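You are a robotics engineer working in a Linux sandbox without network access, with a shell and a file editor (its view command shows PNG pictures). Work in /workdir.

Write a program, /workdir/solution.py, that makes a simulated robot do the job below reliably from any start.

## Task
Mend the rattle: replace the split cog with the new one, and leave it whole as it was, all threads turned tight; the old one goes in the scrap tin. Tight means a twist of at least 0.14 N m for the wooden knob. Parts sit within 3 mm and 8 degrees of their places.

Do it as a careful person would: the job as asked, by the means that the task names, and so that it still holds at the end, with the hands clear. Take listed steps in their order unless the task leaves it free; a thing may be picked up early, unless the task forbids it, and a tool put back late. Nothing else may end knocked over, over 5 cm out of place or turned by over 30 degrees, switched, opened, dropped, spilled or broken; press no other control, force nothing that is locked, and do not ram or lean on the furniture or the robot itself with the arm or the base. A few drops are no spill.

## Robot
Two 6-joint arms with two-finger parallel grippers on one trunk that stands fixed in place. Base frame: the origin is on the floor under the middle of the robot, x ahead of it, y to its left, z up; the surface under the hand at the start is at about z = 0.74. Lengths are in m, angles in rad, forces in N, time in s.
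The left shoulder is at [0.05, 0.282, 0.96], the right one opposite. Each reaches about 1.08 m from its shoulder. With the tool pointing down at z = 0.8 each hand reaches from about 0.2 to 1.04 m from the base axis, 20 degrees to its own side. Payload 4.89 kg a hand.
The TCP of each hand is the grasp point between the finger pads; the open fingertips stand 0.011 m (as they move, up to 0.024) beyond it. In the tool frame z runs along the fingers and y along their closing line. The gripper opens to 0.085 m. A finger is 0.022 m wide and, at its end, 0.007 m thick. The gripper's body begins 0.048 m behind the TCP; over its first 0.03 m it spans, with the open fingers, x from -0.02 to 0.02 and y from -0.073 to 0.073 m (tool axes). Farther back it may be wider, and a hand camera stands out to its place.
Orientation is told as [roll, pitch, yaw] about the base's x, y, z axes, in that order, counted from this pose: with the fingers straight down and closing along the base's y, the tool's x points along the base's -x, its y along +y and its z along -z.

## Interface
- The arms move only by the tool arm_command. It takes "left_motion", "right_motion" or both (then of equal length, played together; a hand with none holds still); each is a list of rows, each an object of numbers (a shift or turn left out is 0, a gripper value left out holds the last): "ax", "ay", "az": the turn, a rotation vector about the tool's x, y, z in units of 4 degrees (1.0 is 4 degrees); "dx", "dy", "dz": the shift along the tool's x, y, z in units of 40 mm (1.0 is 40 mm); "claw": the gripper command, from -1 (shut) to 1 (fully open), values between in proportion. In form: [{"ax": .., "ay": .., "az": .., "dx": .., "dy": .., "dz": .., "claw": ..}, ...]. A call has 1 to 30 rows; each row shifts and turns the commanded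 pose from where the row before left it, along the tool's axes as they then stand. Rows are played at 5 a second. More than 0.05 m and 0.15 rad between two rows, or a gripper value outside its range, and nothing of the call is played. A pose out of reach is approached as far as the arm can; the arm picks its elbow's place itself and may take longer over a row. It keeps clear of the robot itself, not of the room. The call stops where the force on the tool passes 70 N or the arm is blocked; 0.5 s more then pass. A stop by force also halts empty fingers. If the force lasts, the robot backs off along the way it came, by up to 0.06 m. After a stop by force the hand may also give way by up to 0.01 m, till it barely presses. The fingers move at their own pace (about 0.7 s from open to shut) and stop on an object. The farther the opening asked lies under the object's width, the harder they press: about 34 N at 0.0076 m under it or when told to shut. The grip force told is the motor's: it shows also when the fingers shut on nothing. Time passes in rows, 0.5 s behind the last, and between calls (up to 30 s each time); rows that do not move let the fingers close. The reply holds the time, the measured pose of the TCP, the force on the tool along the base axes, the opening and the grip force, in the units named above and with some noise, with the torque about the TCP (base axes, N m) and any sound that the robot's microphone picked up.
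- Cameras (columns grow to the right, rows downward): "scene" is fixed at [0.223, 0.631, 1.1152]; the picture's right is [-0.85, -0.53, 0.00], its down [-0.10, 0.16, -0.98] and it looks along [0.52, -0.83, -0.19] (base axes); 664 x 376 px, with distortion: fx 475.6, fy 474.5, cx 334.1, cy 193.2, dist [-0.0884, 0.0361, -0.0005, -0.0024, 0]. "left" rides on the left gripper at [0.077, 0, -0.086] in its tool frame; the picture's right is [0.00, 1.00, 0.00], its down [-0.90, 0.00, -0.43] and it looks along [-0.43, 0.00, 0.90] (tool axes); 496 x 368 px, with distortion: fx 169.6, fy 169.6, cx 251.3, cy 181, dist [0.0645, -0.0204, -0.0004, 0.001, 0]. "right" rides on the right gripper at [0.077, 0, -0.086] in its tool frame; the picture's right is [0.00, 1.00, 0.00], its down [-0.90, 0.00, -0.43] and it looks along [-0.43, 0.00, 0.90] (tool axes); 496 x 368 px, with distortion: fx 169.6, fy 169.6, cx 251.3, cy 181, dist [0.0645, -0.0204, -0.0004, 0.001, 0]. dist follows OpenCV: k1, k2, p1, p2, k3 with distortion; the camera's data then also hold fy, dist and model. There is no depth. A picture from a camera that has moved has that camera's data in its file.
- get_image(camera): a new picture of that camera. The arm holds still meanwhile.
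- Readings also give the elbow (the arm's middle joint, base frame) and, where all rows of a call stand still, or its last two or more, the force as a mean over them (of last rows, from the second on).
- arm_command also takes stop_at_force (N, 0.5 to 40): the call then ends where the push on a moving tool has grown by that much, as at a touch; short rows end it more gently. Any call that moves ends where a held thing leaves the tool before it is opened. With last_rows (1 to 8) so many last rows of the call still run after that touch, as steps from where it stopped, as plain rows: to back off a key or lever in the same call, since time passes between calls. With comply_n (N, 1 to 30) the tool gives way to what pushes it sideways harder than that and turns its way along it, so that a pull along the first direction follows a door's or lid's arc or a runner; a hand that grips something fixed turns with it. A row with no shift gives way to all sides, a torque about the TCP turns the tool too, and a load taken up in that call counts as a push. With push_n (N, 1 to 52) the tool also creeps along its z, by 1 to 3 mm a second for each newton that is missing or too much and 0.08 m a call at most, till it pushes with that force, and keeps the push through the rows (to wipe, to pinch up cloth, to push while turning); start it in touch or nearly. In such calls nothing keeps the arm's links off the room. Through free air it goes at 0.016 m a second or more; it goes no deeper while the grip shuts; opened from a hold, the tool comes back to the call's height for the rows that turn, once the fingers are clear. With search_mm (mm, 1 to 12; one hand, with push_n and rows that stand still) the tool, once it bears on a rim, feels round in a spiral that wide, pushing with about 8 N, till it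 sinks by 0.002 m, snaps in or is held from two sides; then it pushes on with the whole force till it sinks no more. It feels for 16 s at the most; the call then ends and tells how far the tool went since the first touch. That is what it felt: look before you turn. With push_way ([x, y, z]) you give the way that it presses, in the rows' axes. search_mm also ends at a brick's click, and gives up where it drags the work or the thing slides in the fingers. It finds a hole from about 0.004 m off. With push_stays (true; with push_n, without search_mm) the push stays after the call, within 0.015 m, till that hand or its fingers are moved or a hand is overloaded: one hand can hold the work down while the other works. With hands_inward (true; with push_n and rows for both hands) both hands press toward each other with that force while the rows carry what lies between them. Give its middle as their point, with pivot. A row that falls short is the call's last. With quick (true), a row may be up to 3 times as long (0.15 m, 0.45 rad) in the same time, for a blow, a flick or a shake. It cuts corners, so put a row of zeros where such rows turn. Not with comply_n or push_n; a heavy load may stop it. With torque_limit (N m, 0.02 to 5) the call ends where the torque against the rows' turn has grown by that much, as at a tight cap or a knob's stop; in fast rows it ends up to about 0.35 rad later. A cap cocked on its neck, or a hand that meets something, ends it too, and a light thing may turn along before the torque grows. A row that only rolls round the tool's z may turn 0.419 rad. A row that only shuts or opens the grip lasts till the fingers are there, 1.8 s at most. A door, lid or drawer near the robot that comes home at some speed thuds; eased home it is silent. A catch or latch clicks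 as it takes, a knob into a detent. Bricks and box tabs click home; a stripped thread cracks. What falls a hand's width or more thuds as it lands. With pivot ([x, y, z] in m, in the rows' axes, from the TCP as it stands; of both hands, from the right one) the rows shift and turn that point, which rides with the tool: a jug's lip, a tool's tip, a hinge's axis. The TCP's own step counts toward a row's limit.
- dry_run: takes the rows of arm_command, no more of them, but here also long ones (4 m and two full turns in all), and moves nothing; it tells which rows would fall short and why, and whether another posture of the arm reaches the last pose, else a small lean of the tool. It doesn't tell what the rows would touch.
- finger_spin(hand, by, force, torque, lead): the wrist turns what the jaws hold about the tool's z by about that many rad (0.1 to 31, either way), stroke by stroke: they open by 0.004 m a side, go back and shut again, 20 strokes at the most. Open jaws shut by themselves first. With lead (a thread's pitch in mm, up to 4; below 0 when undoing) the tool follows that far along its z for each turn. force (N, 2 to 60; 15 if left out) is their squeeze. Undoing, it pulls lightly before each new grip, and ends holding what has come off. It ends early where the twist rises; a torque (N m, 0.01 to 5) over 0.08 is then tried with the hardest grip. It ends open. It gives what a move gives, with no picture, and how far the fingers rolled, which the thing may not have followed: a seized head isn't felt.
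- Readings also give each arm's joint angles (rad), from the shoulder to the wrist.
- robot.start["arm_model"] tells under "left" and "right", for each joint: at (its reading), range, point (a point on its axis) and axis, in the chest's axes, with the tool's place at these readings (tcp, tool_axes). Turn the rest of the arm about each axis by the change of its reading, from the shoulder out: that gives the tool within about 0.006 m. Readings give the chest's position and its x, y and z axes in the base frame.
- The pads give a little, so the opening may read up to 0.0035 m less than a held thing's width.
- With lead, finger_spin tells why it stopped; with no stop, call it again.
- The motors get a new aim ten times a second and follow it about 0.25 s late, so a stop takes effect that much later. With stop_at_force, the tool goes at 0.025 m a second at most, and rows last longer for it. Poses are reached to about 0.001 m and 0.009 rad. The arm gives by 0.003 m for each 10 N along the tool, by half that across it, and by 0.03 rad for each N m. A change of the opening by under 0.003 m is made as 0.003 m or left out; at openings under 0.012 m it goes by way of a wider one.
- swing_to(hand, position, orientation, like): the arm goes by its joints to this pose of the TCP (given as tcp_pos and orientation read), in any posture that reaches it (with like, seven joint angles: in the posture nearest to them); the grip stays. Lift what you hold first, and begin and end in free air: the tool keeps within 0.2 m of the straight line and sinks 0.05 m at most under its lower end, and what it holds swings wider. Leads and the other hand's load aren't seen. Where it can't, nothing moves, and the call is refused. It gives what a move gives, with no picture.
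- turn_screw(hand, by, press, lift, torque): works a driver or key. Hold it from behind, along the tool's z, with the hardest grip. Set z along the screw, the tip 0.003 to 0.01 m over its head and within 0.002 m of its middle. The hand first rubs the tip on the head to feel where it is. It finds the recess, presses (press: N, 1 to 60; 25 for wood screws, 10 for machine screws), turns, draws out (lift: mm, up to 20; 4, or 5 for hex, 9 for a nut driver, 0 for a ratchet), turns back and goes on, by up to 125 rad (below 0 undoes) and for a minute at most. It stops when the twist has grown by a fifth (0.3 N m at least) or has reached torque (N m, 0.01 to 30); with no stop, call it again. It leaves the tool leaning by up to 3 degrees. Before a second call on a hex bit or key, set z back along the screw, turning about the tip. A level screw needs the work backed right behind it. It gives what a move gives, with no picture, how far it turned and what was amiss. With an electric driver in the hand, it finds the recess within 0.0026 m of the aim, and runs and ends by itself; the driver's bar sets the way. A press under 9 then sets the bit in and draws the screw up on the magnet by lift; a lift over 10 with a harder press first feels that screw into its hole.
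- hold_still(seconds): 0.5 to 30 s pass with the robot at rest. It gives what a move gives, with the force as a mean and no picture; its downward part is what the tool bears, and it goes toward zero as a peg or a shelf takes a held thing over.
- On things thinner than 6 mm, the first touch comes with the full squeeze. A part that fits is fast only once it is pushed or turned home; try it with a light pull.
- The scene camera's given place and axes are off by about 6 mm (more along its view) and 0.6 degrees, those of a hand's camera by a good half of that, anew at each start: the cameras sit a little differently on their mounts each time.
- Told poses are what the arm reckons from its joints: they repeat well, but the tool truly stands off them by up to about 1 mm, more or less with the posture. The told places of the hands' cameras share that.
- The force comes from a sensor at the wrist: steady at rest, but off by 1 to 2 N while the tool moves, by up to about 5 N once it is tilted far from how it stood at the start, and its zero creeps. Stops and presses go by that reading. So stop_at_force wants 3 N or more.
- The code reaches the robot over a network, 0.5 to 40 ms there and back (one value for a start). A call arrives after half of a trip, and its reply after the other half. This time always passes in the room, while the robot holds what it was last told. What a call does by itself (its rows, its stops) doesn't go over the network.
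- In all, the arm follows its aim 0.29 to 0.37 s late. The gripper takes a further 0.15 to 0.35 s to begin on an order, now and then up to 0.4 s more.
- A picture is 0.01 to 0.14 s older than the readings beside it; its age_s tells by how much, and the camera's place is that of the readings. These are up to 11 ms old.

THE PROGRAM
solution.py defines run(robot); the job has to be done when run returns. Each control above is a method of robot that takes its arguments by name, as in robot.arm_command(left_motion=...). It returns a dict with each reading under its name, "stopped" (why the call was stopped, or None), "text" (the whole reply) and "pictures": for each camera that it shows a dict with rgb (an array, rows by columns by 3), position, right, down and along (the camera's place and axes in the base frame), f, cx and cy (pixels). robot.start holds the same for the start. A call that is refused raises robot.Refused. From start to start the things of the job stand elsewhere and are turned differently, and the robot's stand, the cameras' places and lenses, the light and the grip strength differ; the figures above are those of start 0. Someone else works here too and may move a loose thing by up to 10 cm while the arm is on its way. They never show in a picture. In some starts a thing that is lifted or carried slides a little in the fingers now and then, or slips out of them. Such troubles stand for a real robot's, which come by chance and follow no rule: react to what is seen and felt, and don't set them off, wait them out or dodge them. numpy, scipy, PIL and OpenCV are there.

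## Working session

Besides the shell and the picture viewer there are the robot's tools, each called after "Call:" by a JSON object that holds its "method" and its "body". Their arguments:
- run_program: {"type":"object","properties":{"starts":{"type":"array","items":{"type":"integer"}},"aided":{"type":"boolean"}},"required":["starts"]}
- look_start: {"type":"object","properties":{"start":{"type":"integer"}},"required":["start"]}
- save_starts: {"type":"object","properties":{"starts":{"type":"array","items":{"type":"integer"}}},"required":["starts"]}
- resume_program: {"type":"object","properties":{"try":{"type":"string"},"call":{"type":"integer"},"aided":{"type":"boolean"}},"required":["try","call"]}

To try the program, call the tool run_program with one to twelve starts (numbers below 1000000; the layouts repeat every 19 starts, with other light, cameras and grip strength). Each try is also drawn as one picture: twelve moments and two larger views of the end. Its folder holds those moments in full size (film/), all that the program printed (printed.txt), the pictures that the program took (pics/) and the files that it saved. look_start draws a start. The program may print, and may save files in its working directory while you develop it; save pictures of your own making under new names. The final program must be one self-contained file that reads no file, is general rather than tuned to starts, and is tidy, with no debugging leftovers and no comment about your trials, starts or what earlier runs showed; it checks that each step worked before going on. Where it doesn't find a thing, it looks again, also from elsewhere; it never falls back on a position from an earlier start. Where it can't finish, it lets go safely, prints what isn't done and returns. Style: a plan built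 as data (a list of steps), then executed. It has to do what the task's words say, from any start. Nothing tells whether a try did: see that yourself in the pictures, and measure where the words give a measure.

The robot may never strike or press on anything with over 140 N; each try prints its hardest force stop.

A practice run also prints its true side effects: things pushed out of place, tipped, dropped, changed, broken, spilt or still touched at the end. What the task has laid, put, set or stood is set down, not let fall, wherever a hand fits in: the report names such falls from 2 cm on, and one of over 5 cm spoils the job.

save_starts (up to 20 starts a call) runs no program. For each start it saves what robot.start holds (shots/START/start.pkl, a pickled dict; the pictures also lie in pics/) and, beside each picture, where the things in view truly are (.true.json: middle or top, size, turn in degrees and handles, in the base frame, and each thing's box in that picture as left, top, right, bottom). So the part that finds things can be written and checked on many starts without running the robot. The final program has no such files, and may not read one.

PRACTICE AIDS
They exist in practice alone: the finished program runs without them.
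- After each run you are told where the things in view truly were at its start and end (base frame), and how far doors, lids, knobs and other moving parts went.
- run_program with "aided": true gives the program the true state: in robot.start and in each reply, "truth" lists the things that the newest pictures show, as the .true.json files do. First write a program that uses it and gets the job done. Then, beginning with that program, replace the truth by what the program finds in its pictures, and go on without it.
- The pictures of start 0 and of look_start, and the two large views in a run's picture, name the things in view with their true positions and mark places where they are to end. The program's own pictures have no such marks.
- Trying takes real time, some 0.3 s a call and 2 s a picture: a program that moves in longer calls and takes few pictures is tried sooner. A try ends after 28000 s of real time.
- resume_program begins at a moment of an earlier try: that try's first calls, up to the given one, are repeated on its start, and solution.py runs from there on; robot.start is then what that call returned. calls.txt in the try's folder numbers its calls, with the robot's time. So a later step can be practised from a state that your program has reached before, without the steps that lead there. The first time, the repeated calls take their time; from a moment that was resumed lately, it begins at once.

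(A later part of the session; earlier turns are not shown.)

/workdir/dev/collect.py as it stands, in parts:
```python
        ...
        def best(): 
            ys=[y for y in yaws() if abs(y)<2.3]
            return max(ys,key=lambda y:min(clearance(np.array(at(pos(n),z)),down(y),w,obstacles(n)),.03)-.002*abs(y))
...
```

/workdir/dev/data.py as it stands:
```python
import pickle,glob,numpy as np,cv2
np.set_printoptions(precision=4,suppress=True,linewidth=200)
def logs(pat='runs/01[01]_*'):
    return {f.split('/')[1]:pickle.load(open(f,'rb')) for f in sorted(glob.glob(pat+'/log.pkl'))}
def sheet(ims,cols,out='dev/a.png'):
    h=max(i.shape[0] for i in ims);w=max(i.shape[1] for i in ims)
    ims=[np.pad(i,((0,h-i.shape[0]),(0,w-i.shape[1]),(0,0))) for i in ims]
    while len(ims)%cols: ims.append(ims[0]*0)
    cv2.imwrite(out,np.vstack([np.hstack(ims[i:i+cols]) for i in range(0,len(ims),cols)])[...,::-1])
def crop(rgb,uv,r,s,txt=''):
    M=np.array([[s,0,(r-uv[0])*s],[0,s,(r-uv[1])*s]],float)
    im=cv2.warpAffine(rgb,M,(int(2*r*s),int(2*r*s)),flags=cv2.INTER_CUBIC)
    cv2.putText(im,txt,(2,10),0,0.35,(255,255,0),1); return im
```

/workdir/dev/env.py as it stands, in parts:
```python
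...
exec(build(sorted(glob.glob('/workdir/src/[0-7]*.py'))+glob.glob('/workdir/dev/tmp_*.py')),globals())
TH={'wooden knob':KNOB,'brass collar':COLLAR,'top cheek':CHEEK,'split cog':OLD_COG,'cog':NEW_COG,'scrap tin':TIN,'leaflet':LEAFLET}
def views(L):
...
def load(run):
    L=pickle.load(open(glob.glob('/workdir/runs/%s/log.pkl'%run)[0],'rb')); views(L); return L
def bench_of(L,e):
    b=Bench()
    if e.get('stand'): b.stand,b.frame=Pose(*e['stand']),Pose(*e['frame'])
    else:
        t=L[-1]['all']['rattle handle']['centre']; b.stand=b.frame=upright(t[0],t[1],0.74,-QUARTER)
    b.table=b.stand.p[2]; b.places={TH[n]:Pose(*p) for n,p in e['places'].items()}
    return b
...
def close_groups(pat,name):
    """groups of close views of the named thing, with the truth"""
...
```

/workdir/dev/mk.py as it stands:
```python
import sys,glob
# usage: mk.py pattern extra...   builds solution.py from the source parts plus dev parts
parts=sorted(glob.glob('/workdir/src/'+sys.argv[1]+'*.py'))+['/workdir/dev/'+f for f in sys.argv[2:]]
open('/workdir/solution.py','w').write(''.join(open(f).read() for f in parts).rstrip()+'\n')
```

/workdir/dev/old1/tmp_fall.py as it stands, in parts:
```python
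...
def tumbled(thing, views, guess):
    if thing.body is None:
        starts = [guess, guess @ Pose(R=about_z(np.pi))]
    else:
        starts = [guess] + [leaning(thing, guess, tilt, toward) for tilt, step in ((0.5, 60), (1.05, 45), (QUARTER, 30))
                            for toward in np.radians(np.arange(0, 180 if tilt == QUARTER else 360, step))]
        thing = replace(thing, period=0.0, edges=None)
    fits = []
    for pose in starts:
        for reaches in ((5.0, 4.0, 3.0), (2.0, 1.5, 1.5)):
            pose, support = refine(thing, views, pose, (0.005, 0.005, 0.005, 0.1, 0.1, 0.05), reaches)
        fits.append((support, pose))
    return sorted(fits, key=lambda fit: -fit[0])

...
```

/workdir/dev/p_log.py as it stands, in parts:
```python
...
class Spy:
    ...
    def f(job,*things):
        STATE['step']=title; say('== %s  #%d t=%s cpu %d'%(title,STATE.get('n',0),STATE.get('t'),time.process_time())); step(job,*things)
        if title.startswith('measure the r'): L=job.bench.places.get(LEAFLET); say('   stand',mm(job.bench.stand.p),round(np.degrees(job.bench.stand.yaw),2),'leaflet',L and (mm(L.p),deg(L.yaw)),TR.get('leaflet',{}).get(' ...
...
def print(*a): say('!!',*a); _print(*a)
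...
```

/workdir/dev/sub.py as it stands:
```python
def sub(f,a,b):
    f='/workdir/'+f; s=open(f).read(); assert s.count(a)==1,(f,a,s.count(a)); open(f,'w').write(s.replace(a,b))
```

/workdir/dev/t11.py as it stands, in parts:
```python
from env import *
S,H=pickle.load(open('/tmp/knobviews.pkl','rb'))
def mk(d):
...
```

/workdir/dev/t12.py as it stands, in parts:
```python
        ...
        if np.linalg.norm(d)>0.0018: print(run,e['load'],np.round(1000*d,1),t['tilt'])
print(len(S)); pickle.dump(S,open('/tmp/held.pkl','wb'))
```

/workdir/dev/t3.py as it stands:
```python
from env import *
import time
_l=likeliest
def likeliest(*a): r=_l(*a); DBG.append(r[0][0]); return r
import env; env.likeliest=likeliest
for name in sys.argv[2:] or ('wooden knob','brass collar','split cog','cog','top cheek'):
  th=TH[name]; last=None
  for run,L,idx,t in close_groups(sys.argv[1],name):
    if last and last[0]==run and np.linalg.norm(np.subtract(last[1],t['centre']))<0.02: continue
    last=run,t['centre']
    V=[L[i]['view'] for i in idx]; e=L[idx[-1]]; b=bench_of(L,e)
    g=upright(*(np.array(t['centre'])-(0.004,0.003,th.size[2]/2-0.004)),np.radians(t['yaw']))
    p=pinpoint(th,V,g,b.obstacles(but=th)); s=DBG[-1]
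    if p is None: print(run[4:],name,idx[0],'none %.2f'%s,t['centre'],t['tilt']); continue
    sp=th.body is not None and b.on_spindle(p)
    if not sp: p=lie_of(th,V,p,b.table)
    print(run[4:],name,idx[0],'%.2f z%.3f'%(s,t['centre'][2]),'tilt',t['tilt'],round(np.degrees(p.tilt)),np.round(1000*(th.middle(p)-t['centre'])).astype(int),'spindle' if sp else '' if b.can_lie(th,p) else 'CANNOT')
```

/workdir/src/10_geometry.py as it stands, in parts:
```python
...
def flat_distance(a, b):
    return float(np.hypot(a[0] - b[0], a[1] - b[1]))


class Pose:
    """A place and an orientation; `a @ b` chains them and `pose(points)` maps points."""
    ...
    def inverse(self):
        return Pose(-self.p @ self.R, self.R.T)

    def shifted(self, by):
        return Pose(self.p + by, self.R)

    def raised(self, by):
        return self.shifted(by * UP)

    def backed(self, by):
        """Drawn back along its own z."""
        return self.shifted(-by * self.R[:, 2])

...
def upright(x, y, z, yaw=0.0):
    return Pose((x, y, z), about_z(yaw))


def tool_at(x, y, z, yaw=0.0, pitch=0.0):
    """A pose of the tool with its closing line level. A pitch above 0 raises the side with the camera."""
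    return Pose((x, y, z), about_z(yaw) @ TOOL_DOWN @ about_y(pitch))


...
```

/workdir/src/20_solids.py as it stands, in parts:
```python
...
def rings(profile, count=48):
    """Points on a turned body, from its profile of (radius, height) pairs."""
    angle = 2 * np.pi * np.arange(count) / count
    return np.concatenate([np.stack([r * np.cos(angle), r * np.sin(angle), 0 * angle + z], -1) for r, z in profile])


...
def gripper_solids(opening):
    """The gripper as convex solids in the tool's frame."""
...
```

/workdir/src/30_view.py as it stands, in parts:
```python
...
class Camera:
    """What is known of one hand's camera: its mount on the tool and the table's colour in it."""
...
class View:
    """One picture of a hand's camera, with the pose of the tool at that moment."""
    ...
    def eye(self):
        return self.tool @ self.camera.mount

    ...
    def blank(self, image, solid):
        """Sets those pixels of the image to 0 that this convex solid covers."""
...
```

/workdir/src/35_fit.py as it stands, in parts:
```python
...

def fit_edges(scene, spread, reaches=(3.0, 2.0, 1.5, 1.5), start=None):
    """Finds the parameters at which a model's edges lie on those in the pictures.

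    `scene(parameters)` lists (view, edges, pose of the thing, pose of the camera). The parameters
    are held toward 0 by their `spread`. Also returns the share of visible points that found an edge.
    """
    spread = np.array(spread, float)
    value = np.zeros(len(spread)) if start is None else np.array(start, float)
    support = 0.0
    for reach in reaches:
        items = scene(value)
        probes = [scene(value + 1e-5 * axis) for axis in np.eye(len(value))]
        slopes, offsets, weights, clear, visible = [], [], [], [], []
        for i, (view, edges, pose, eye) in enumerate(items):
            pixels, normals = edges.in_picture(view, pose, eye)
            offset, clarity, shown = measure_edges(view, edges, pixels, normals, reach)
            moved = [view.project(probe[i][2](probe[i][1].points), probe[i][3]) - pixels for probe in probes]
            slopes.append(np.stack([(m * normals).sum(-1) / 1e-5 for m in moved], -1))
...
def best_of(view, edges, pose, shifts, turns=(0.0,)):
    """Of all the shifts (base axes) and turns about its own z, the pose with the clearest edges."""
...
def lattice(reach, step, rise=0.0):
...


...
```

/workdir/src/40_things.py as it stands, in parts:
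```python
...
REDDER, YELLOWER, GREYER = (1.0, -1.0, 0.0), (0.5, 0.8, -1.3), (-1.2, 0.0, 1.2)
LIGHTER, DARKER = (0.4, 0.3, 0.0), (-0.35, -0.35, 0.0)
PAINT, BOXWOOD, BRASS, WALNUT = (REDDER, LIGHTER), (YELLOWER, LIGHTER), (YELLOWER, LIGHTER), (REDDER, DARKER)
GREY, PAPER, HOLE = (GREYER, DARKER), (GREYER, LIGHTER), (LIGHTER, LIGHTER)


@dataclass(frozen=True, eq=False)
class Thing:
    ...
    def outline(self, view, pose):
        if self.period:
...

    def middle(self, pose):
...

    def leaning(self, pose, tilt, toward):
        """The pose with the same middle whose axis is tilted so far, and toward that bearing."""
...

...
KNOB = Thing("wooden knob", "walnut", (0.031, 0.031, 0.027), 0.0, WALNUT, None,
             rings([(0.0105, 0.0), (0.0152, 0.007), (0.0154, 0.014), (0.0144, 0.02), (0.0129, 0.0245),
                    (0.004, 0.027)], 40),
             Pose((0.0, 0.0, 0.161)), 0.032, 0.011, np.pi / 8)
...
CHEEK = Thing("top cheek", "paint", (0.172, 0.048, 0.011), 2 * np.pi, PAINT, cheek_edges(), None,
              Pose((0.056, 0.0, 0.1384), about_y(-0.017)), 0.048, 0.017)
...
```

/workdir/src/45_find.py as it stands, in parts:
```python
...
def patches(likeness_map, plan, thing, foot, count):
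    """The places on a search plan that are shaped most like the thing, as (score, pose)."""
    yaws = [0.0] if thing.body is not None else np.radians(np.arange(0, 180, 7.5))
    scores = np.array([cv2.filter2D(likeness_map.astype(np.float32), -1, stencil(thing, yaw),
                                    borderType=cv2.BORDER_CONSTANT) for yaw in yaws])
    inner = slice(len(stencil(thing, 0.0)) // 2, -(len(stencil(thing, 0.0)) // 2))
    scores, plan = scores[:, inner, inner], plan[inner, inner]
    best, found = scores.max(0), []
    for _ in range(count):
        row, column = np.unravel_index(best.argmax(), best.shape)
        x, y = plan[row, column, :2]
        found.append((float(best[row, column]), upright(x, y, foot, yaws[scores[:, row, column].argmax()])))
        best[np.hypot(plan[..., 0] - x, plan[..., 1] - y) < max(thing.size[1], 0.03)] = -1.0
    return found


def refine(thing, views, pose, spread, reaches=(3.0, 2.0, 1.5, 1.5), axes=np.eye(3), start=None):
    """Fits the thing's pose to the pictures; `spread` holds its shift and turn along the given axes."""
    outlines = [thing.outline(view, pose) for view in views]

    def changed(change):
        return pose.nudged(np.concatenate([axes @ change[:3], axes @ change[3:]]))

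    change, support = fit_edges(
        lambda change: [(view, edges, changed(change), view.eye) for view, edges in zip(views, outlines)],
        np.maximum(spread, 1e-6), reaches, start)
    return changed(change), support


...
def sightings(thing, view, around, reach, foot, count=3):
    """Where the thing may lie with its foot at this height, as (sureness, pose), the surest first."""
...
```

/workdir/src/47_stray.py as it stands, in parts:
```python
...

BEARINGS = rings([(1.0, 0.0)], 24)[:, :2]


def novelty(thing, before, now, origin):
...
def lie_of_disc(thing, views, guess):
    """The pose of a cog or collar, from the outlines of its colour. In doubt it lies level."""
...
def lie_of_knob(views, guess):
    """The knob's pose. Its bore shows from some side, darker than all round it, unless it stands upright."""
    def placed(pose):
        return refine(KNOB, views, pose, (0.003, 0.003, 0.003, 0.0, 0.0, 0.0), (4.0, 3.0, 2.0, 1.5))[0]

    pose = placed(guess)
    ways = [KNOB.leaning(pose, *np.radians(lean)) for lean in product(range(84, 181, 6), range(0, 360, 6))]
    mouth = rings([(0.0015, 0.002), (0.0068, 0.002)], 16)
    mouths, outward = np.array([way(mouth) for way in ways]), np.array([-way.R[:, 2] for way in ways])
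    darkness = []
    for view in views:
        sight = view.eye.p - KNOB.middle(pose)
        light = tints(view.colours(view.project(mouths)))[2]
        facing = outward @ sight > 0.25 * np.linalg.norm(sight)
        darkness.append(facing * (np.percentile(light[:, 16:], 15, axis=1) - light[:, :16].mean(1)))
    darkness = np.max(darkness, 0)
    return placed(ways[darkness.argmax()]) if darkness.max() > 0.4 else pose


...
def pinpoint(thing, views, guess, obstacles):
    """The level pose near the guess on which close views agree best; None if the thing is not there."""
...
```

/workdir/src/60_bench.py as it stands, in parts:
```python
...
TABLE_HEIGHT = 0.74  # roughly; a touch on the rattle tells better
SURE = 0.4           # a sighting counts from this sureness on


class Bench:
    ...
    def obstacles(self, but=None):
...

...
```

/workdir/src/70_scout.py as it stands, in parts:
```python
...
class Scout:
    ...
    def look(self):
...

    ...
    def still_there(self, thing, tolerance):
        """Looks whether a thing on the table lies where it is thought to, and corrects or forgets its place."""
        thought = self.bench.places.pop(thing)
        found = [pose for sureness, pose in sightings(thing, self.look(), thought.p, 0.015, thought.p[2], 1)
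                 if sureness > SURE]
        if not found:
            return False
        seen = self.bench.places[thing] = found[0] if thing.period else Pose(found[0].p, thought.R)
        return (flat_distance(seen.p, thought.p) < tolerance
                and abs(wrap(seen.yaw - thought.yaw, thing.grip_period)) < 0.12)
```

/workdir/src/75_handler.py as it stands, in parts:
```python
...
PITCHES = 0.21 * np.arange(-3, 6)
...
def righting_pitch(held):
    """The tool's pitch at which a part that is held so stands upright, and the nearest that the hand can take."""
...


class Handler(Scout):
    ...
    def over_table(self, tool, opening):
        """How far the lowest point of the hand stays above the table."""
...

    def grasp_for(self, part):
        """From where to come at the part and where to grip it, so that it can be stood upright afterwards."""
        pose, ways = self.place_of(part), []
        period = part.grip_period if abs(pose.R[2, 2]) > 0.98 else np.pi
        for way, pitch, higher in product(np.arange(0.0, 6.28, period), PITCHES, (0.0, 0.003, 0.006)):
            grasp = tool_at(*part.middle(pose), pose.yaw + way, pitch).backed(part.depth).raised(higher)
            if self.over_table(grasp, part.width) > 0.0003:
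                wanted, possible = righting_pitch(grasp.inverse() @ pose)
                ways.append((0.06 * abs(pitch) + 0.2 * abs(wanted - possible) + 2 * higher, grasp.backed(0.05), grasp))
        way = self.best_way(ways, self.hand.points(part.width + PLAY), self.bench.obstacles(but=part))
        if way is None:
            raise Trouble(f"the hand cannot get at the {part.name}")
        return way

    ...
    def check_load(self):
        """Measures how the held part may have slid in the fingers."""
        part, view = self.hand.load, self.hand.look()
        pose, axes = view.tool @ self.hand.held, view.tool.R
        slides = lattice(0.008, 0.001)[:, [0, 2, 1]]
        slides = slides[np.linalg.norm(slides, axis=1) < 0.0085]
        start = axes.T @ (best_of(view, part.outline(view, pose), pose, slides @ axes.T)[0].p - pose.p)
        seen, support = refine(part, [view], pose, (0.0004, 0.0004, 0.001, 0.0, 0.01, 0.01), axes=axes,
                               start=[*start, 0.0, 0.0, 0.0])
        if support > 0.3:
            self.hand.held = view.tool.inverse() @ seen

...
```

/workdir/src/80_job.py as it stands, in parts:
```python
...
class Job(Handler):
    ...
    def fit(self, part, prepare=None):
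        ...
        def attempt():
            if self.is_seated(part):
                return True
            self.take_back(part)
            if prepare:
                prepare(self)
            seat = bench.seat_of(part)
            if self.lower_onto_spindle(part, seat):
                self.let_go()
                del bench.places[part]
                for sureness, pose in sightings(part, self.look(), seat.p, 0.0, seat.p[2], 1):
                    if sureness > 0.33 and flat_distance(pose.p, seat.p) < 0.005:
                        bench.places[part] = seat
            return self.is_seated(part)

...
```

```bash
cd /workdir/dev && cat > t13.py <<'E'
from env import *
S=pickle.load(open('/tmp/held.pkl','rb')); K,_=pickle.load(open('/tmp/knobviews.pkl','rb'))
def mk(d):
    v=View.__new__(View); v.__dict__.update(d['v']); v.tool=Pose(d['tool']['p'],d['tool']['R']); v.camera=Camera.__new__(Camera); v.camera.mount=Pose(d['mount']['p'],d['mount']['R'])
    if 'opening' in d:
        v.clear=np.pad(np.ones(np.subtract(v.rgb.shape[:2],4),np.float32),2)
        for solid in gripper_solids(d['opening']): v.blank(v.clear,v.tool(solid))
    return v
def old(part,view,pose):
    axes=view.tool.R
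    slides = lattice(0.008, 0.001)[:, [0, 2, 1]]; slides = slides[np.linalg.norm(slides, axis=1) < 0.0085]
    start = axes.T @ (best_of(view, part.outline(view, pose), pose, slides @ axes.T)[0].p - pose.p)
    return refine(part, [view], pose, (0.0004, 0.0004, 0.001, 0.0, 0.01, 0.01), axes=axes,start=[*start, 0.0, 0.0, 0.0])
def new(part,view,pose):
    axes=view.tool.R
    pose=best_of(view, part.outline(view, pose), pose, np.outer(np.linspace(-0.008,0.008,17),axes[:,2]))[0]
    return refine(part, [view], pose, (0.0004, 0.0004, 0.001, 0.0, 0.01, 0.01), axes=axes)
def test(name,part,f):
    E=[];U=[]
    for d in S:
        if d['name']!=name: continue
        v=mk(d); t=np.array(d['t']['centre']); p0=v.tool@Pose(*d['held']); dz=(t-part.middle(p0))@v.tool.R[:,2]
        for z in(0,0.003,-0.003,0.006,-0.006):
            pose=p0.shifted((dz+z)*v.tool.R[:,2]); seen,sup=f(part,v,pose)
            U.append(sup); E.append(1000*v.tool.R.T@(part.middle(seen if sup>0.3 else pose)-t))
    E=np.array(E); print(name,f.__name__,len(E),'sup',np.percentile(U,[0,5,50]).round(2),'x',np.percentile(E[:,0],[0,5,50,95,100]).round(1),'z',np.percentile(E[:,2],[0,5,50,95,100]).round(1))
for name in('wooden knob','brass collar','top cheek','cog'):
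    for f in(old,new): test(name,TH[name],f)
for c in (((1.5,-2.2,.7),(-.15,-.15,0)),((1.5,-2.2,.7),(-.08,-.08,0)),((2,-3,1),(-.1,-.1,0)),((1.5,-1.5,0),(1.5,-2.4,.9)),((1.5,-2.2,.7),(-.35,-.35,0))):
    th=replace(KNOB,contrast=c); print(c); test('wooden knob',th,new); E=[];U=[]
    for d in K:
        v=mk(d); t=np.array(d['t']['centre'])
        for off in((0,0),(0.0012,0.0012),(-0.001,0.0007)):
            r=sightings(th,v,t+(*off,0),0.015,0.74,1); U.append(r[0][0]); E.append(1000*flat_distance(r[0][1].p,t))
    print('   sure',np.percentile(U,[0,5,50]).round(2),'err',np.percentile(E,[50,90,97,100]).round(1))
E
python t13.py
```

```text
wooden knob old 130 sup [0.   0.   0.22] x [-0.9 -0.5  0.5  1.3  1.7] z [-6.  -6.  -0.2  6.   6. ]
wooden knob new 130 sup [0.59 0.61 0.82] x [-0.7 -0.4  0.5  1.2  1.5] z [-1.  -1.  -0.2  0.9  1.3]
brass collar old 150 sup [0.   0.02 0.71] x [-1.7 -0.9 -0.   0.8  1.2] z [-6.  -6.  -0.6  6.   6. ]
brass collar new 150 sup [0.71 0.71 0.99] x [-1.2 -1.  -0.   0.6  0.8] z [-3.2 -1.7 -1.   0.2  0.4]
top cheek old 165 sup [0.01 0.22 0.83] x [-1.3 -1.   0.   0.9  1.2] z [-6.  -5.6 -0.3  6.   6. ]
top cheek new 165 sup [0.85 0.9  0.94] x [-1.1 -1.   0.   0.9  1.1] z [-1.7 -1.2 -0.3  0.4  0.6]
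cog old 195 sup [0.15 0.49 0.85] x [-2.  -1.4 -0.2  0.9  1.2] z [-3.3 -2.4 -0.4  2.   6. ]
cog new 195 sup [0.81 0.84 0.93] x [-1.  -0.8 -0.   0.3  0.5] z [-1.5 -1.3 -0.4  0.1  0.6]
((1.5, -2.2, 0.7), (-0.15, -0.15, 0))
wooden knob new 130 sup [0.11 0.38 0.82] x [-0.7 -0.5  0.5  1.3  1.5] z [-6.  -1.8 -0.2  0.9  3. ]
   sure [0.38 0.46 0.62] err [0.6 1.3 1.5 2. ]
((1.5, -2.2, 0.7), (-0.08, -0.08, 0))
wooden knob new 130 sup [0.11 0.28 0.79] x [-0.7 -0.5  0.5  1.3  1.5] z [-6.  -1.7 -0.1  1.5  6. ]
   sure [0.26 0.38 0.57] err [0.5 1.3 1.4 2. ]
((2, -3, 1), (-0.1, -0.1, 0))
wooden knob new 130 sup [0.11 0.18 0.82] x [-0.7 -0.5  0.5  1.2  1.5] z [-6.  -2.  -0.1  1.4  3. ]
   sure [0.37 0.42 0.62] err [0.6 1.3 1.4 2.1]
((1.5, -1.5, 0), (1.5, -2.4, 0.9))
wooden knob new 130 sup [0.   0.21 0.72] x [-0.7 -0.4  0.5  1.3  1.6] z [-6.  -2.5 -0.2  1.3  6. ]
   sure [0.43 0.52 0.67] err [0.6 1.3 1.4 2. ]
((1.5, -2.2, 0.7), (-0.35, -0.35, 0))
wooden knob new 130 sup [0.61 0.61 0.85] x [-0.7 -0.4  0.5  1.2  1.5] z [-1.  -1.  -0.2  0.9  1.3]
   sure [0.43 0.5  0.65] err [0.6 1.3 1.5 7. ]
```

```bash
cd /workdir && python - <<'E'
import sys; sys.path.insert(0,'dev')
from sub import sub
sub('src/75_handler.py','''        """Measures how the held part may have slid in the fingers."""
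        part, view = self.hand.load, self.hand.look()
        pose, axes = view.tool @ self.hand.held, view.tool.R
        slides = lattice(0.008, 0.001)[:, [0, 2, 1]]
        slides = slides[np.linalg.norm(slides, axis=1) < 0.0085]
        start = axes.T @ (best_of(view, part.outline(view, pose), pose, slides @ axes.T)[0].p - pose.p)
        seen, support = refine(part, [view], pose, (0.0004, 0.0004, 0.001, 0.0, 0.01, 0.01), axes=axes,
                               start=[*start, 0.0, 0.0, 0.0])
''','''        """Measures how far the held part may have slid along the fingers."""
        part, view = self.hand.load, self.hand.look()
        pose, axes = view.tool @ self.hand.held, view.tool.R
        pose = best_of(view, part.outline(view, pose), pose, np.outer(np.linspace(-0.01, 0.01, 21), axes[:, 2]))[0]
        seen, support = refine(part, [view], pose, (0.0004, 0.0004, 0.001, 0.0, 0.01, 0.01), axes=axes)
''')
sub('src/45_find.py',"axes=np.eye(3), start=None):","axes=np.eye(3)):")
sub('src/45_find.py',"reaches, start)","reaches)")
sub('src/35_fit.py',"1.5, 1.5), start=None):","1.5, 1.5)):")
sub('src/35_fit.py',"    value = np.zeros(len(spread)) if start is None else np.array(start, float)\n    support = 0.0\n","    value, support = np.zeros(len(spread)), 0.0\n")
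sub('src/45_find.py','''    best, found = scores.max(0), []
    for _ in range(count):
        row, column = np.unravel_index(best.argmax(), best.shape)
        x, y = plan[row, column, :2]
        found.append((float(best[row, column]), upright(x, y, foot, yaws[scores[:, row, column].argmax()])))
        best[''','''    best, found = cv2.blur(scores.max(0), (3, 3)), []
    for _ in range(count):
        row, column = np.unravel_index(best.argmax(), best.shape)
        (x, y, _), here = plan[row, column], scores[:, row, column]
        found.append((float(here.max()), upright(x, y, foot, yaws[here.argmax()])))
        best[''')
E
cd dev && sed -i 's/for f in(old,new)/for f in(new,)/; s/^for c in .*/for c in (((1.5,-2.2,.7),(-.2,-.2,0)),((1.5,-2.2,.7),(-.27,-.27,0)),((1.5,-2.2,.7),(-.35,-.35,0)),WALNUT):/; s/np.linspace(-0.008,0.008,17)/np.linspace(-0.01,0.01,21)/' t13.py && python t13.py
cat > t14.py <<'E'
from env import *
th=KNOB; last=None
for run,L,idx,t in close_groups('0[12]*','wooden knob'):
    if 60<t['tilt'] or t['centre'][2]>0.78: continue
    V=[L[i]['view'] for i in idx]; e=L[idx[-1]]; b=bench_of(L,e)
    g=upright(*(np.array(t['centre'])-(0.004,0.003,th.size[2]/2-0.004)),np.radians(t['yaw']))
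    p=pinpoint(th,V,g,b.obstacles(but=th))
    if p is None: continue
    p=refine(KNOB, V, p, (0.003, 0.003, 0.003, 0.0, 0.0, 0.0), (4.0, 3.0, 2.0, 1.5))[0]
    q=lie_of_disc(th,V,p)
    def sc(w):
        return np.mean([best_of(v,th.outline(v,w),w,np.zeros((1,3)))[1] for v in V])
    def placed(w): return refine(KNOB, V, w, (0.003, 0.003, 0.003, 0.0, 0.0, 0.0), (2.0, 1.5))
    R=[placed(th.leaning(p,np.radians(51),a)) for a in np.radians(np.arange(0,360,20))]
    s=np.array([sc(w) for w,_ in R]); u=np.array([x for _,x in R]); p0,u0=placed(p)
    print(run,idx[0],len(V),'tilt',t['tilt'],'z %.1f'%(1000*(th.middle(p)[2]-0.74)),'disc',round(np.degrees(q.tilt)),round(np.degrees(np.arctan2(q.R[1,2],q.R[0,2]))),'score %.2f %.2f'%(sc(p0),s.max()),20*s.argmax(),'sup %.2f %.2f'%(u0,u.max()),20*u.argmax(),{k:v for k,v in t.items() if k in('up','yaw')})
E
python t14.py
```

```text
wooden knob new 130 sup [0.59 0.61 0.82] x [-0.7 -0.4  0.5  1.2  1.5] z [-1.  -1.  -0.2  0.9  1.3]
brass collar new 150 sup [0.71 0.71 0.99] x [-1.2 -1.  -0.   0.6  0.8] z [-3.2 -1.7 -1.   0.2  0.4]
top cheek new 165 sup [0.85 0.9  0.94] x [-1.1 -1.   0.   0.9  1.1] z [-1.7 -1.2 -0.3  0.4  0.6]
cog new 195 sup [0.81 0.84 0.93] x [-1.  -0.8 -0.   0.3  0.5] z [-1.5 -1.3 -0.4  0.1  0.6]
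((1.5, -2.2, 0.7), (-0.2, -0.2, 0))
wooden knob new 130 sup [0.57 0.61 0.81] x [-0.7 -0.4  0.5  1.3  1.5] z [-1.7 -1.  -0.2  0.9  1.3]
   sure [0.42 0.47 0.62] err [0.6 1.3 1.5 2. ]
((1.5, -2.2, 0.7), (-0.27, -0.27, 0))
wooden knob new 130 sup [0.61 0.64 0.84] x [-0.7 -0.4  0.5  1.2  1.5] z [-1.  -1.  -0.2  0.9  1.3]
   sure [0.45 0.5  0.65] err [0.6 1.3 1.5 2. ]
((1.5, -2.2, 0.7), (-0.35, -0.35, 0))
wooden knob new 130 sup [0.61 0.61 0.85] x [-0.7 -0.4  0.5  1.2  1.5] z [-1.  -1.  -0.2  0.9  1.3]
   sure [0.4  0.51 0.64] err [0.6 1.3 1.5 2. ]
((1.0, -1.0, 0.0), (-0.35, -0.35, 0.0))
wooden knob new 130 sup [0.59 0.61 0.82] x [-0.7 -0.4  0.5  1.2  1.5] z [-1.  -1.  -0.2  0.9  1.3]
   sure [0.31 0.43 0.6 ] err [0.7 3.3 6.1 7. ]Traceback (most recent call last):
  File "/workdir/dev/t14.py", line 3, in <module>
    for run,L,idx,t in close_groups('0[12]*','wooden knob'):
                       ~~~~~~~~~~~~^^^^^^^^^^^^^^^^^^^^^^^^
  File "/workdir/dev/env.py", line 33, in close_groups
    run=f.split('/')[-2]; L=load(run); G=[]
                            ~~~~^^^^^
  File "/workdir/dev/env.py", line 14, in load
    L=pickle.load(open(glob.glob('/workdir/runs/%s/log.pkl'%run)[0],'rb')); views(L); return L
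                                                                            ~~~~~^^^
  File "/workdir/dev/env.py", line 8, in views
    cam=Camera(Pose(*L[0]['tool']),L[0]['pic']); cam.mount=Pose(*L[-1]['mount'])
                     ~~~~^^^^^^^^
KeyError: 'tool'
```

```bash
cd /workdir && python - <<'E'
import sys; sys.path.insert(0,'dev')
from sub import sub
sub('src/40_things.py','''LIGHTER, DARKER = (0.4, 0.3, 0.0), (-0.35, -0.35, 0.0)
PAINT, BOXWOOD, BRASS, WALNUT = (REDDER, LIGHTER), (YELLOWER, LIGHTER), (YELLOWER, LIGHTER), (REDDER, DARKER)
GREY, PAPER, HOLE = (GREYER, DARKER), (GREYER, LIGHTER), (LIGHTER, LIGHTER)
''','''LIGHTER, DARKER = (0.4, 0.3, 0.0), (-0.35, -0.35, 0.0)
PAINT, BOXWOOD, BRASS = (REDDER, LIGHTER), (YELLOWER, LIGHTER), (YELLOWER, LIGHTER)
GREY, PAPER, HOLE = (GREYER, DARKER), (GREYER, LIGHTER), (LIGHTER, LIGHTER)
WALNUT = ((1.5, -2.2, 0.7), (-0.27, -0.27, 0.0))  # mostly by its tint, which holds in glare and shadow
''')
E
cd dev && sed -i "s/close_groups('0\[12\]\*'/close_groups('0[12][0689]*'/" t14.py && sed -i "s/run=f.split('\/')\[-2\]; L=load(run); G=\[\]/run=f.split('\/')[-2]\n        if run<'016': continue\n        L=load(run); G=[]/" env.py && python t14.py
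```

```text
016_start60 22 3 tilt 0 z 14.1 disc 1 170 score 0.41 0.38 80 sup 0.63 0.62 240 {'yaw': 38.0}
016_start63 12 3 tilt 0 z 12.4 disc 3 1 score 0.47 0.44 100 sup 0.73 0.66 100 {'yaw': 52.0}
019_start52 59 3 tilt 0 z 12.2 disc 7 -179 score 0.38 0.36 0 sup 0.69 0.65 220 {'yaw': -103.0}
019_start52 64 3 tilt 0 z 12.3 disc 11 -45 score 0.47 0.42 160 sup 0.82 0.65 260 {'yaw': -13.0}
019_start70 18 3 tilt 0 z 13.1 disc 11 -160 score 0.45 0.41 160 sup 0.72 0.57 220 {'yaw': 12.0}
019_start73 121 3 tilt 0 z 13.1 disc 7 -103 score 0.49 0.47 160 sup 0.76 0.72 240 {'yaw': -170.0}
020_start68 76 5 tilt 0 z 13.5 disc 3 176 score 0.52 0.46 240 sup 0.90 0.61 0 {'yaw': -110.0}
020_start69 28 5 tilt 0 z 13.4 disc 11 45 score 0.49 0.43 40 sup 0.81 0.61 40 {'yaw': 99.0}
020_start69 92 5 tilt 0 z 13.4 disc 6 -84 score 0.45 0.42 100 sup 0.80 0.63 340 {'yaw': 33.0}
020_start69 107 5 tilt 0 z 13.2 disc 3 1 score 0.45 0.41 80 sup 0.76 0.59 320 {'yaw': 33.0}
020_start69 122 5 tilt 0 z 13.3 disc 2 148 score 0.45 0.41 80 sup 0.76 0.59 300 {'yaw': 33.0}
020_start69 142 5 tilt 0 z 13.4 disc 9 -94 score 0.44 0.42 80 sup 0.75 0.60 200 {'yaw': 33.0}
020_start69 159 5 tilt 0 z 13.3 disc 6 -104 score 0.44 0.40 80 sup 0.79 0.63 320 {'yaw': 33.0}
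020_start70 28 5 tilt 0 z 12.9 disc 6 27 score 0.45 0.41 0 sup 0.61 0.51 60 {'yaw': 12.0}
020_start70 101 5 tilt 0 z 13.1 disc 9 60 score 0.47 0.44 200 sup 0.67 0.54 200 {'yaw': -55.0}
020_start70 126 5 tilt 0 z 12.7 disc 4 131 score 0.45 0.43 240 sup 0.61 0.54 20 {'yaw': -168.0}
020_start72 18 5 tilt 50 z 16.4 disc 56 166 score 0.34 0.41 180 sup 0.37 0.59 180 {'yaw': -74.0}
020_start72 112 5 tilt 51 z 17.4 disc 58 162 score 0.35 0.39 160 sup 0.47 0.59 160 {'yaw': -92.0}
020_start72 127 5 tilt 51 z 17.5 disc 54 162 score 0.35 0.40 160 sup 0.50 0.68 160 {'yaw': -92.0}
020_start72 139 5 tilt 51 z 17.5 disc 57 162 score 0.34 0.39 160 sup 0.46 0.54 160 {'yaw': -91.0}
020_start72 151 5 tilt 51 z 16.9 disc 56 161 score 0.35 0.40 160 sup 0.41 0.57 160 {'yaw': -91.0}
020_start72 163 5 tilt 51 z 16.2 disc 59 107 score 0.38 0.41 120 sup 0.49 0.62 100 {'yaw': -136.0}
020_start72 178 5 tilt 51 z 16.8 disc 61 107 score 0.38 0.42 120 sup 0.46 0.59 120 {'yaw': -136.0}
020_start72 190 5 tilt 50 z 16.4 disc 65 161 score 0.38 0.43 60 sup 0.42 0.61 60 {'yaw': 180.0}
020_start73 28 5 tilt 0 z 13.1 disc 90 -60 score 0.48 0.43 240 sup 0.73 0.66 260 {'yaw': -168.0}
```

```bash
cd /workdir && python - <<'E'
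import sys; sys.path.insert(0,'dev')
from sub import sub
sub('src/47_stray.py','''    """The knob's pose. Its bore shows from some side, darker than all round it, unless it stands upright."""
    def placed(pose):
        return refine(KNOB, views, pose, (0.003, 0.003, 0.003, 0.0, 0.0, 0.0), (4.0, 3.0, 2.0, 1.5))[0]

    pose = placed(guess)
''','''    """The knob's pose. Its bore shows from some side as a dark spot, unless it rests on its foot or its bevel."""
    def placed(pose):
        return refine(KNOB, views, pose, (0.003, 0.003, 0.003, 0.0, 0.0, 0.0), (4.0, 3.0, 2.0, 1.5))

    pose = placed(guess)[0]
''')
sub('src/47_stray.py','''    return placed(ways[darkness.argmax()]) if darkness.max() > 0.4 else pose
''','''    if darkness.max() > 0.4:
        return placed(ways[darkness.argmax()])[0]
    ways = [pose, *(KNOB.leaning(pose, KNOB_BEVEL, toward) for toward in np.radians(range(0, 360, 20)))]
    return max(map(placed, ways), key=lambda fit: fit[1] + 0.03 * fit[0].level)[0]
''')
sub('src/47_stray.py','''BEARINGS = rings([(1.0, 0.0)], 24)[:, :2]
''','''BEARINGS = rings([(1.0, 0.0)], 24)[:, :2]
KNOB_BEVEL = np.radians(51)
''')
sub('src/75_handler.py','''        for way, pitch, higher in product(np.arange(0.0, 6.28, period), PITCHES, (0.0, 0.003, 0.006)):
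            grasp = tool_at(*part.middle(pose), pose.yaw + way, pitch).backed(part.depth).raised(higher)
            if self.over_table(grasp, part.width) > 0.0003:
                wanted, possible = righting_pitch(grasp.inverse() @ pose)
                ways.append((0.06 * abs(pitch) + 0.2 * abs(wanted - possible) + 2 * higher, grasp.backed(0.05), grasp))
''','''        spots = (0.0, -0.035, 0.035, -0.07, 0.07) if part is CHEEK else (0.0,)
        for along, way, pitch, higher in product(spots, np.arange(0.0, 6.28, period), PITCHES, (0.0, 0.003, 0.006)):
            grasp = tool_at(*pose((along, 0.0, part.size[2] / 2)), pose.yaw + way, pitch)
            grasp = grasp.backed(part.depth).raised(higher)
            if self.over_table(grasp, part.width) > 0.0003:
                wanted, possible = righting_pitch(grasp.inverse() @ pose)
                cost = 0.06 * abs(pitch) + 0.2 * abs(wanted - possible) + 2 * higher + 0.5 * abs(along)
                ways.append((cost, grasp.backed(0.05), grasp))
''')
sub('src/70_scout.py','''        found = [pose for sureness, pose in sightings(thing, self.look(), thought.p, 0.015, thought.p[2], 1)
                 if sureness > SURE]
''','''        found = [pose for sureness, pose in sightings(thing, self.look(), thought.p, 0.015, thought.p[2], 1)
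                 if sureness > FAIRLY_SURE]
''')
sub('src/60_bench.py','''SURE = 0.4           # a sighting counts from this sureness on
''','''SURE = 0.4           # a sighting counts from this sureness on
FAIRLY_SURE = 0.3    # and from this on, where the thing is expected
''')
sub('src/80_job.py',"sureness > 0.33 and","sureness > FAIRLY_SURE and")
E
grep -h "^      sight" runs/0[12][89]_*/trace.txt runs/020*/trace.txt | sed 's/[][(),]//g' | awk '{k=$2" "$3; v=$(NF-1); if(NF>4) a[k]=a[k]" "v; else e[k]++} END{for(k in a){n=split(a[k],x," "); asort(x); s=""; for(i=1;i<=12&&i<=n;i++) s=s" "x[i]; print k, n, "empty",e[k], s}}'
cd dev && python t3.py '0[12][0689]_*' 'wooden knob' | awk '{print}' | cut -c1-100
```

```text
scrap tin 22 empty   0.63 0.67 0.69 0.69 0.7 0.7 0.71 0.72 0.72 0.73 0.79 0.8
brass collar 50 empty   0.38 0.43 0.44 0.45 0.47 0.49 0.52 0.54 0.55 0.57 0.57 0.58
top cheek 52 empty   0.12 0.13 0.13 0.13 0.14 0.14 0.15 0.15 0.79 0.8 0.82 0.83
new cog 38 empty   0.49 0.57 0.59 0.62 0.62 0.62 0.63 0.64 0.65 0.65 0.65 0.65
split cog 5 empty   0.7 0.76 0.76 0.79 0.83
wooden knob 53 empty 1  0.1 0.35 0.36 0.36 0.37 0.38 0.39 0.39 0.42 0.43 0.44 0.46
start60 wooden knob 12 0.89 z0.922 tilt 0 0 [-2 -1  1] spindle
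start60 wooden knob 22 0.94 z0.753 tilt 0 0 [ 1 -1  0] 
start61 wooden knob 12 0.90 z0.922 tilt 0 0 [ 1 -1 -2] spindle
start61 wooden knob 22 0.93 z0.753 tilt 180 168 [ 0 -2  1] 
start63 wooden knob 12 0.97 z0.753 tilt 0 0 [2 0 0] 
start64 wooden knob 12 0.91 z0.753 tilt 180 174 [ 0 -1  1] 
start65 wooden knob 12 0.99 z0.756 tilt 90 90 [ 0  0 -1] 
start52 wooden knob 59 0.87 z0.753 tilt 0 0 [1 1 1] 
start52 wooden knob 64 0.94 z0.753 tilt 0 0 [0 0 1] 
start69 wooden knob 18 0.91 z0.753 tilt 180 174 [ 0 -1  1] 
start69 wooden knob 54 0.86 z0.753 tilt 180 174 [ 0 -1  1] 
start69 wooden knob 60 0.92 z0.756 tilt 90 0 [ 1  0 -2] 
start70 wooden knob 18 0.89 z0.753 tilt 0 0 [0 0 1] 
start70 wooden knob 56 0.51 z0.790 tilt 90 51 [4 0 2] 
start73 wooden knob 30 0.92 z0.756 tilt 90 90 [-1  1  0] 
start73 wooden knob 80 0.92 z0.756 tilt 90 102 [1 0 0] 
start73 wooden knob 108 0.90 z0.756 tilt 90 90 [0 0 0] 
start73 wooden knob 118 0.91 z0.756 tilt 90 90 [0 0 0] 
start68 wooden knob 76 0.85 z0.753 tilt 0 0 [ 0 -1  0] 
start69 wooden knob 18 0.89 z0.753 tilt 180 174 [0 0 1] 
start69 wooden knob 23 0.91 z0.756 tilt 90 90 [1 0 0] 
start69 wooden knob 87 0.85 z0.756 tilt 116 120 [0 0 1] 
start69 wooden knob 92 0.92 z0.753 tilt 0 0 [0 0 1] 
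start70 wooden knob 18 0.73 z0.753 tilt 180 168 [0 0 2] 
start70 wooden knob 23 0.86 z0.756 tilt 90 102 [2 0 0] 
start70 wooden knob 101 0.85 z0.753 tilt 0 0 [ 0 -1  1] 
start70 wooden knob 116 0.74 z0.753 tilt 180 174 [1 0 1] 
start70 wooden knob 121 0.82 z0.756 tilt 90 96 [1 0 0] 
start72 wooden knob 18 0.81 z0.757 tilt 50 51 [0 0 0] 
start72 wooden knob 112 0.94 z0.757 tilt 51 51 [ 0 -1  0] 
start73 wooden knob 18 0.77 z0.753 tilt 180 180 [0 0 1] 
start73 wooden knob 23 0.90 z0.756 tilt 90 96 [1 0 0] 
```

```bash
cd /workdir && python dev/mk.py '' p_log.py p_inject.py && awk 'length>120' src/*.py
```

```text
(no output)
```

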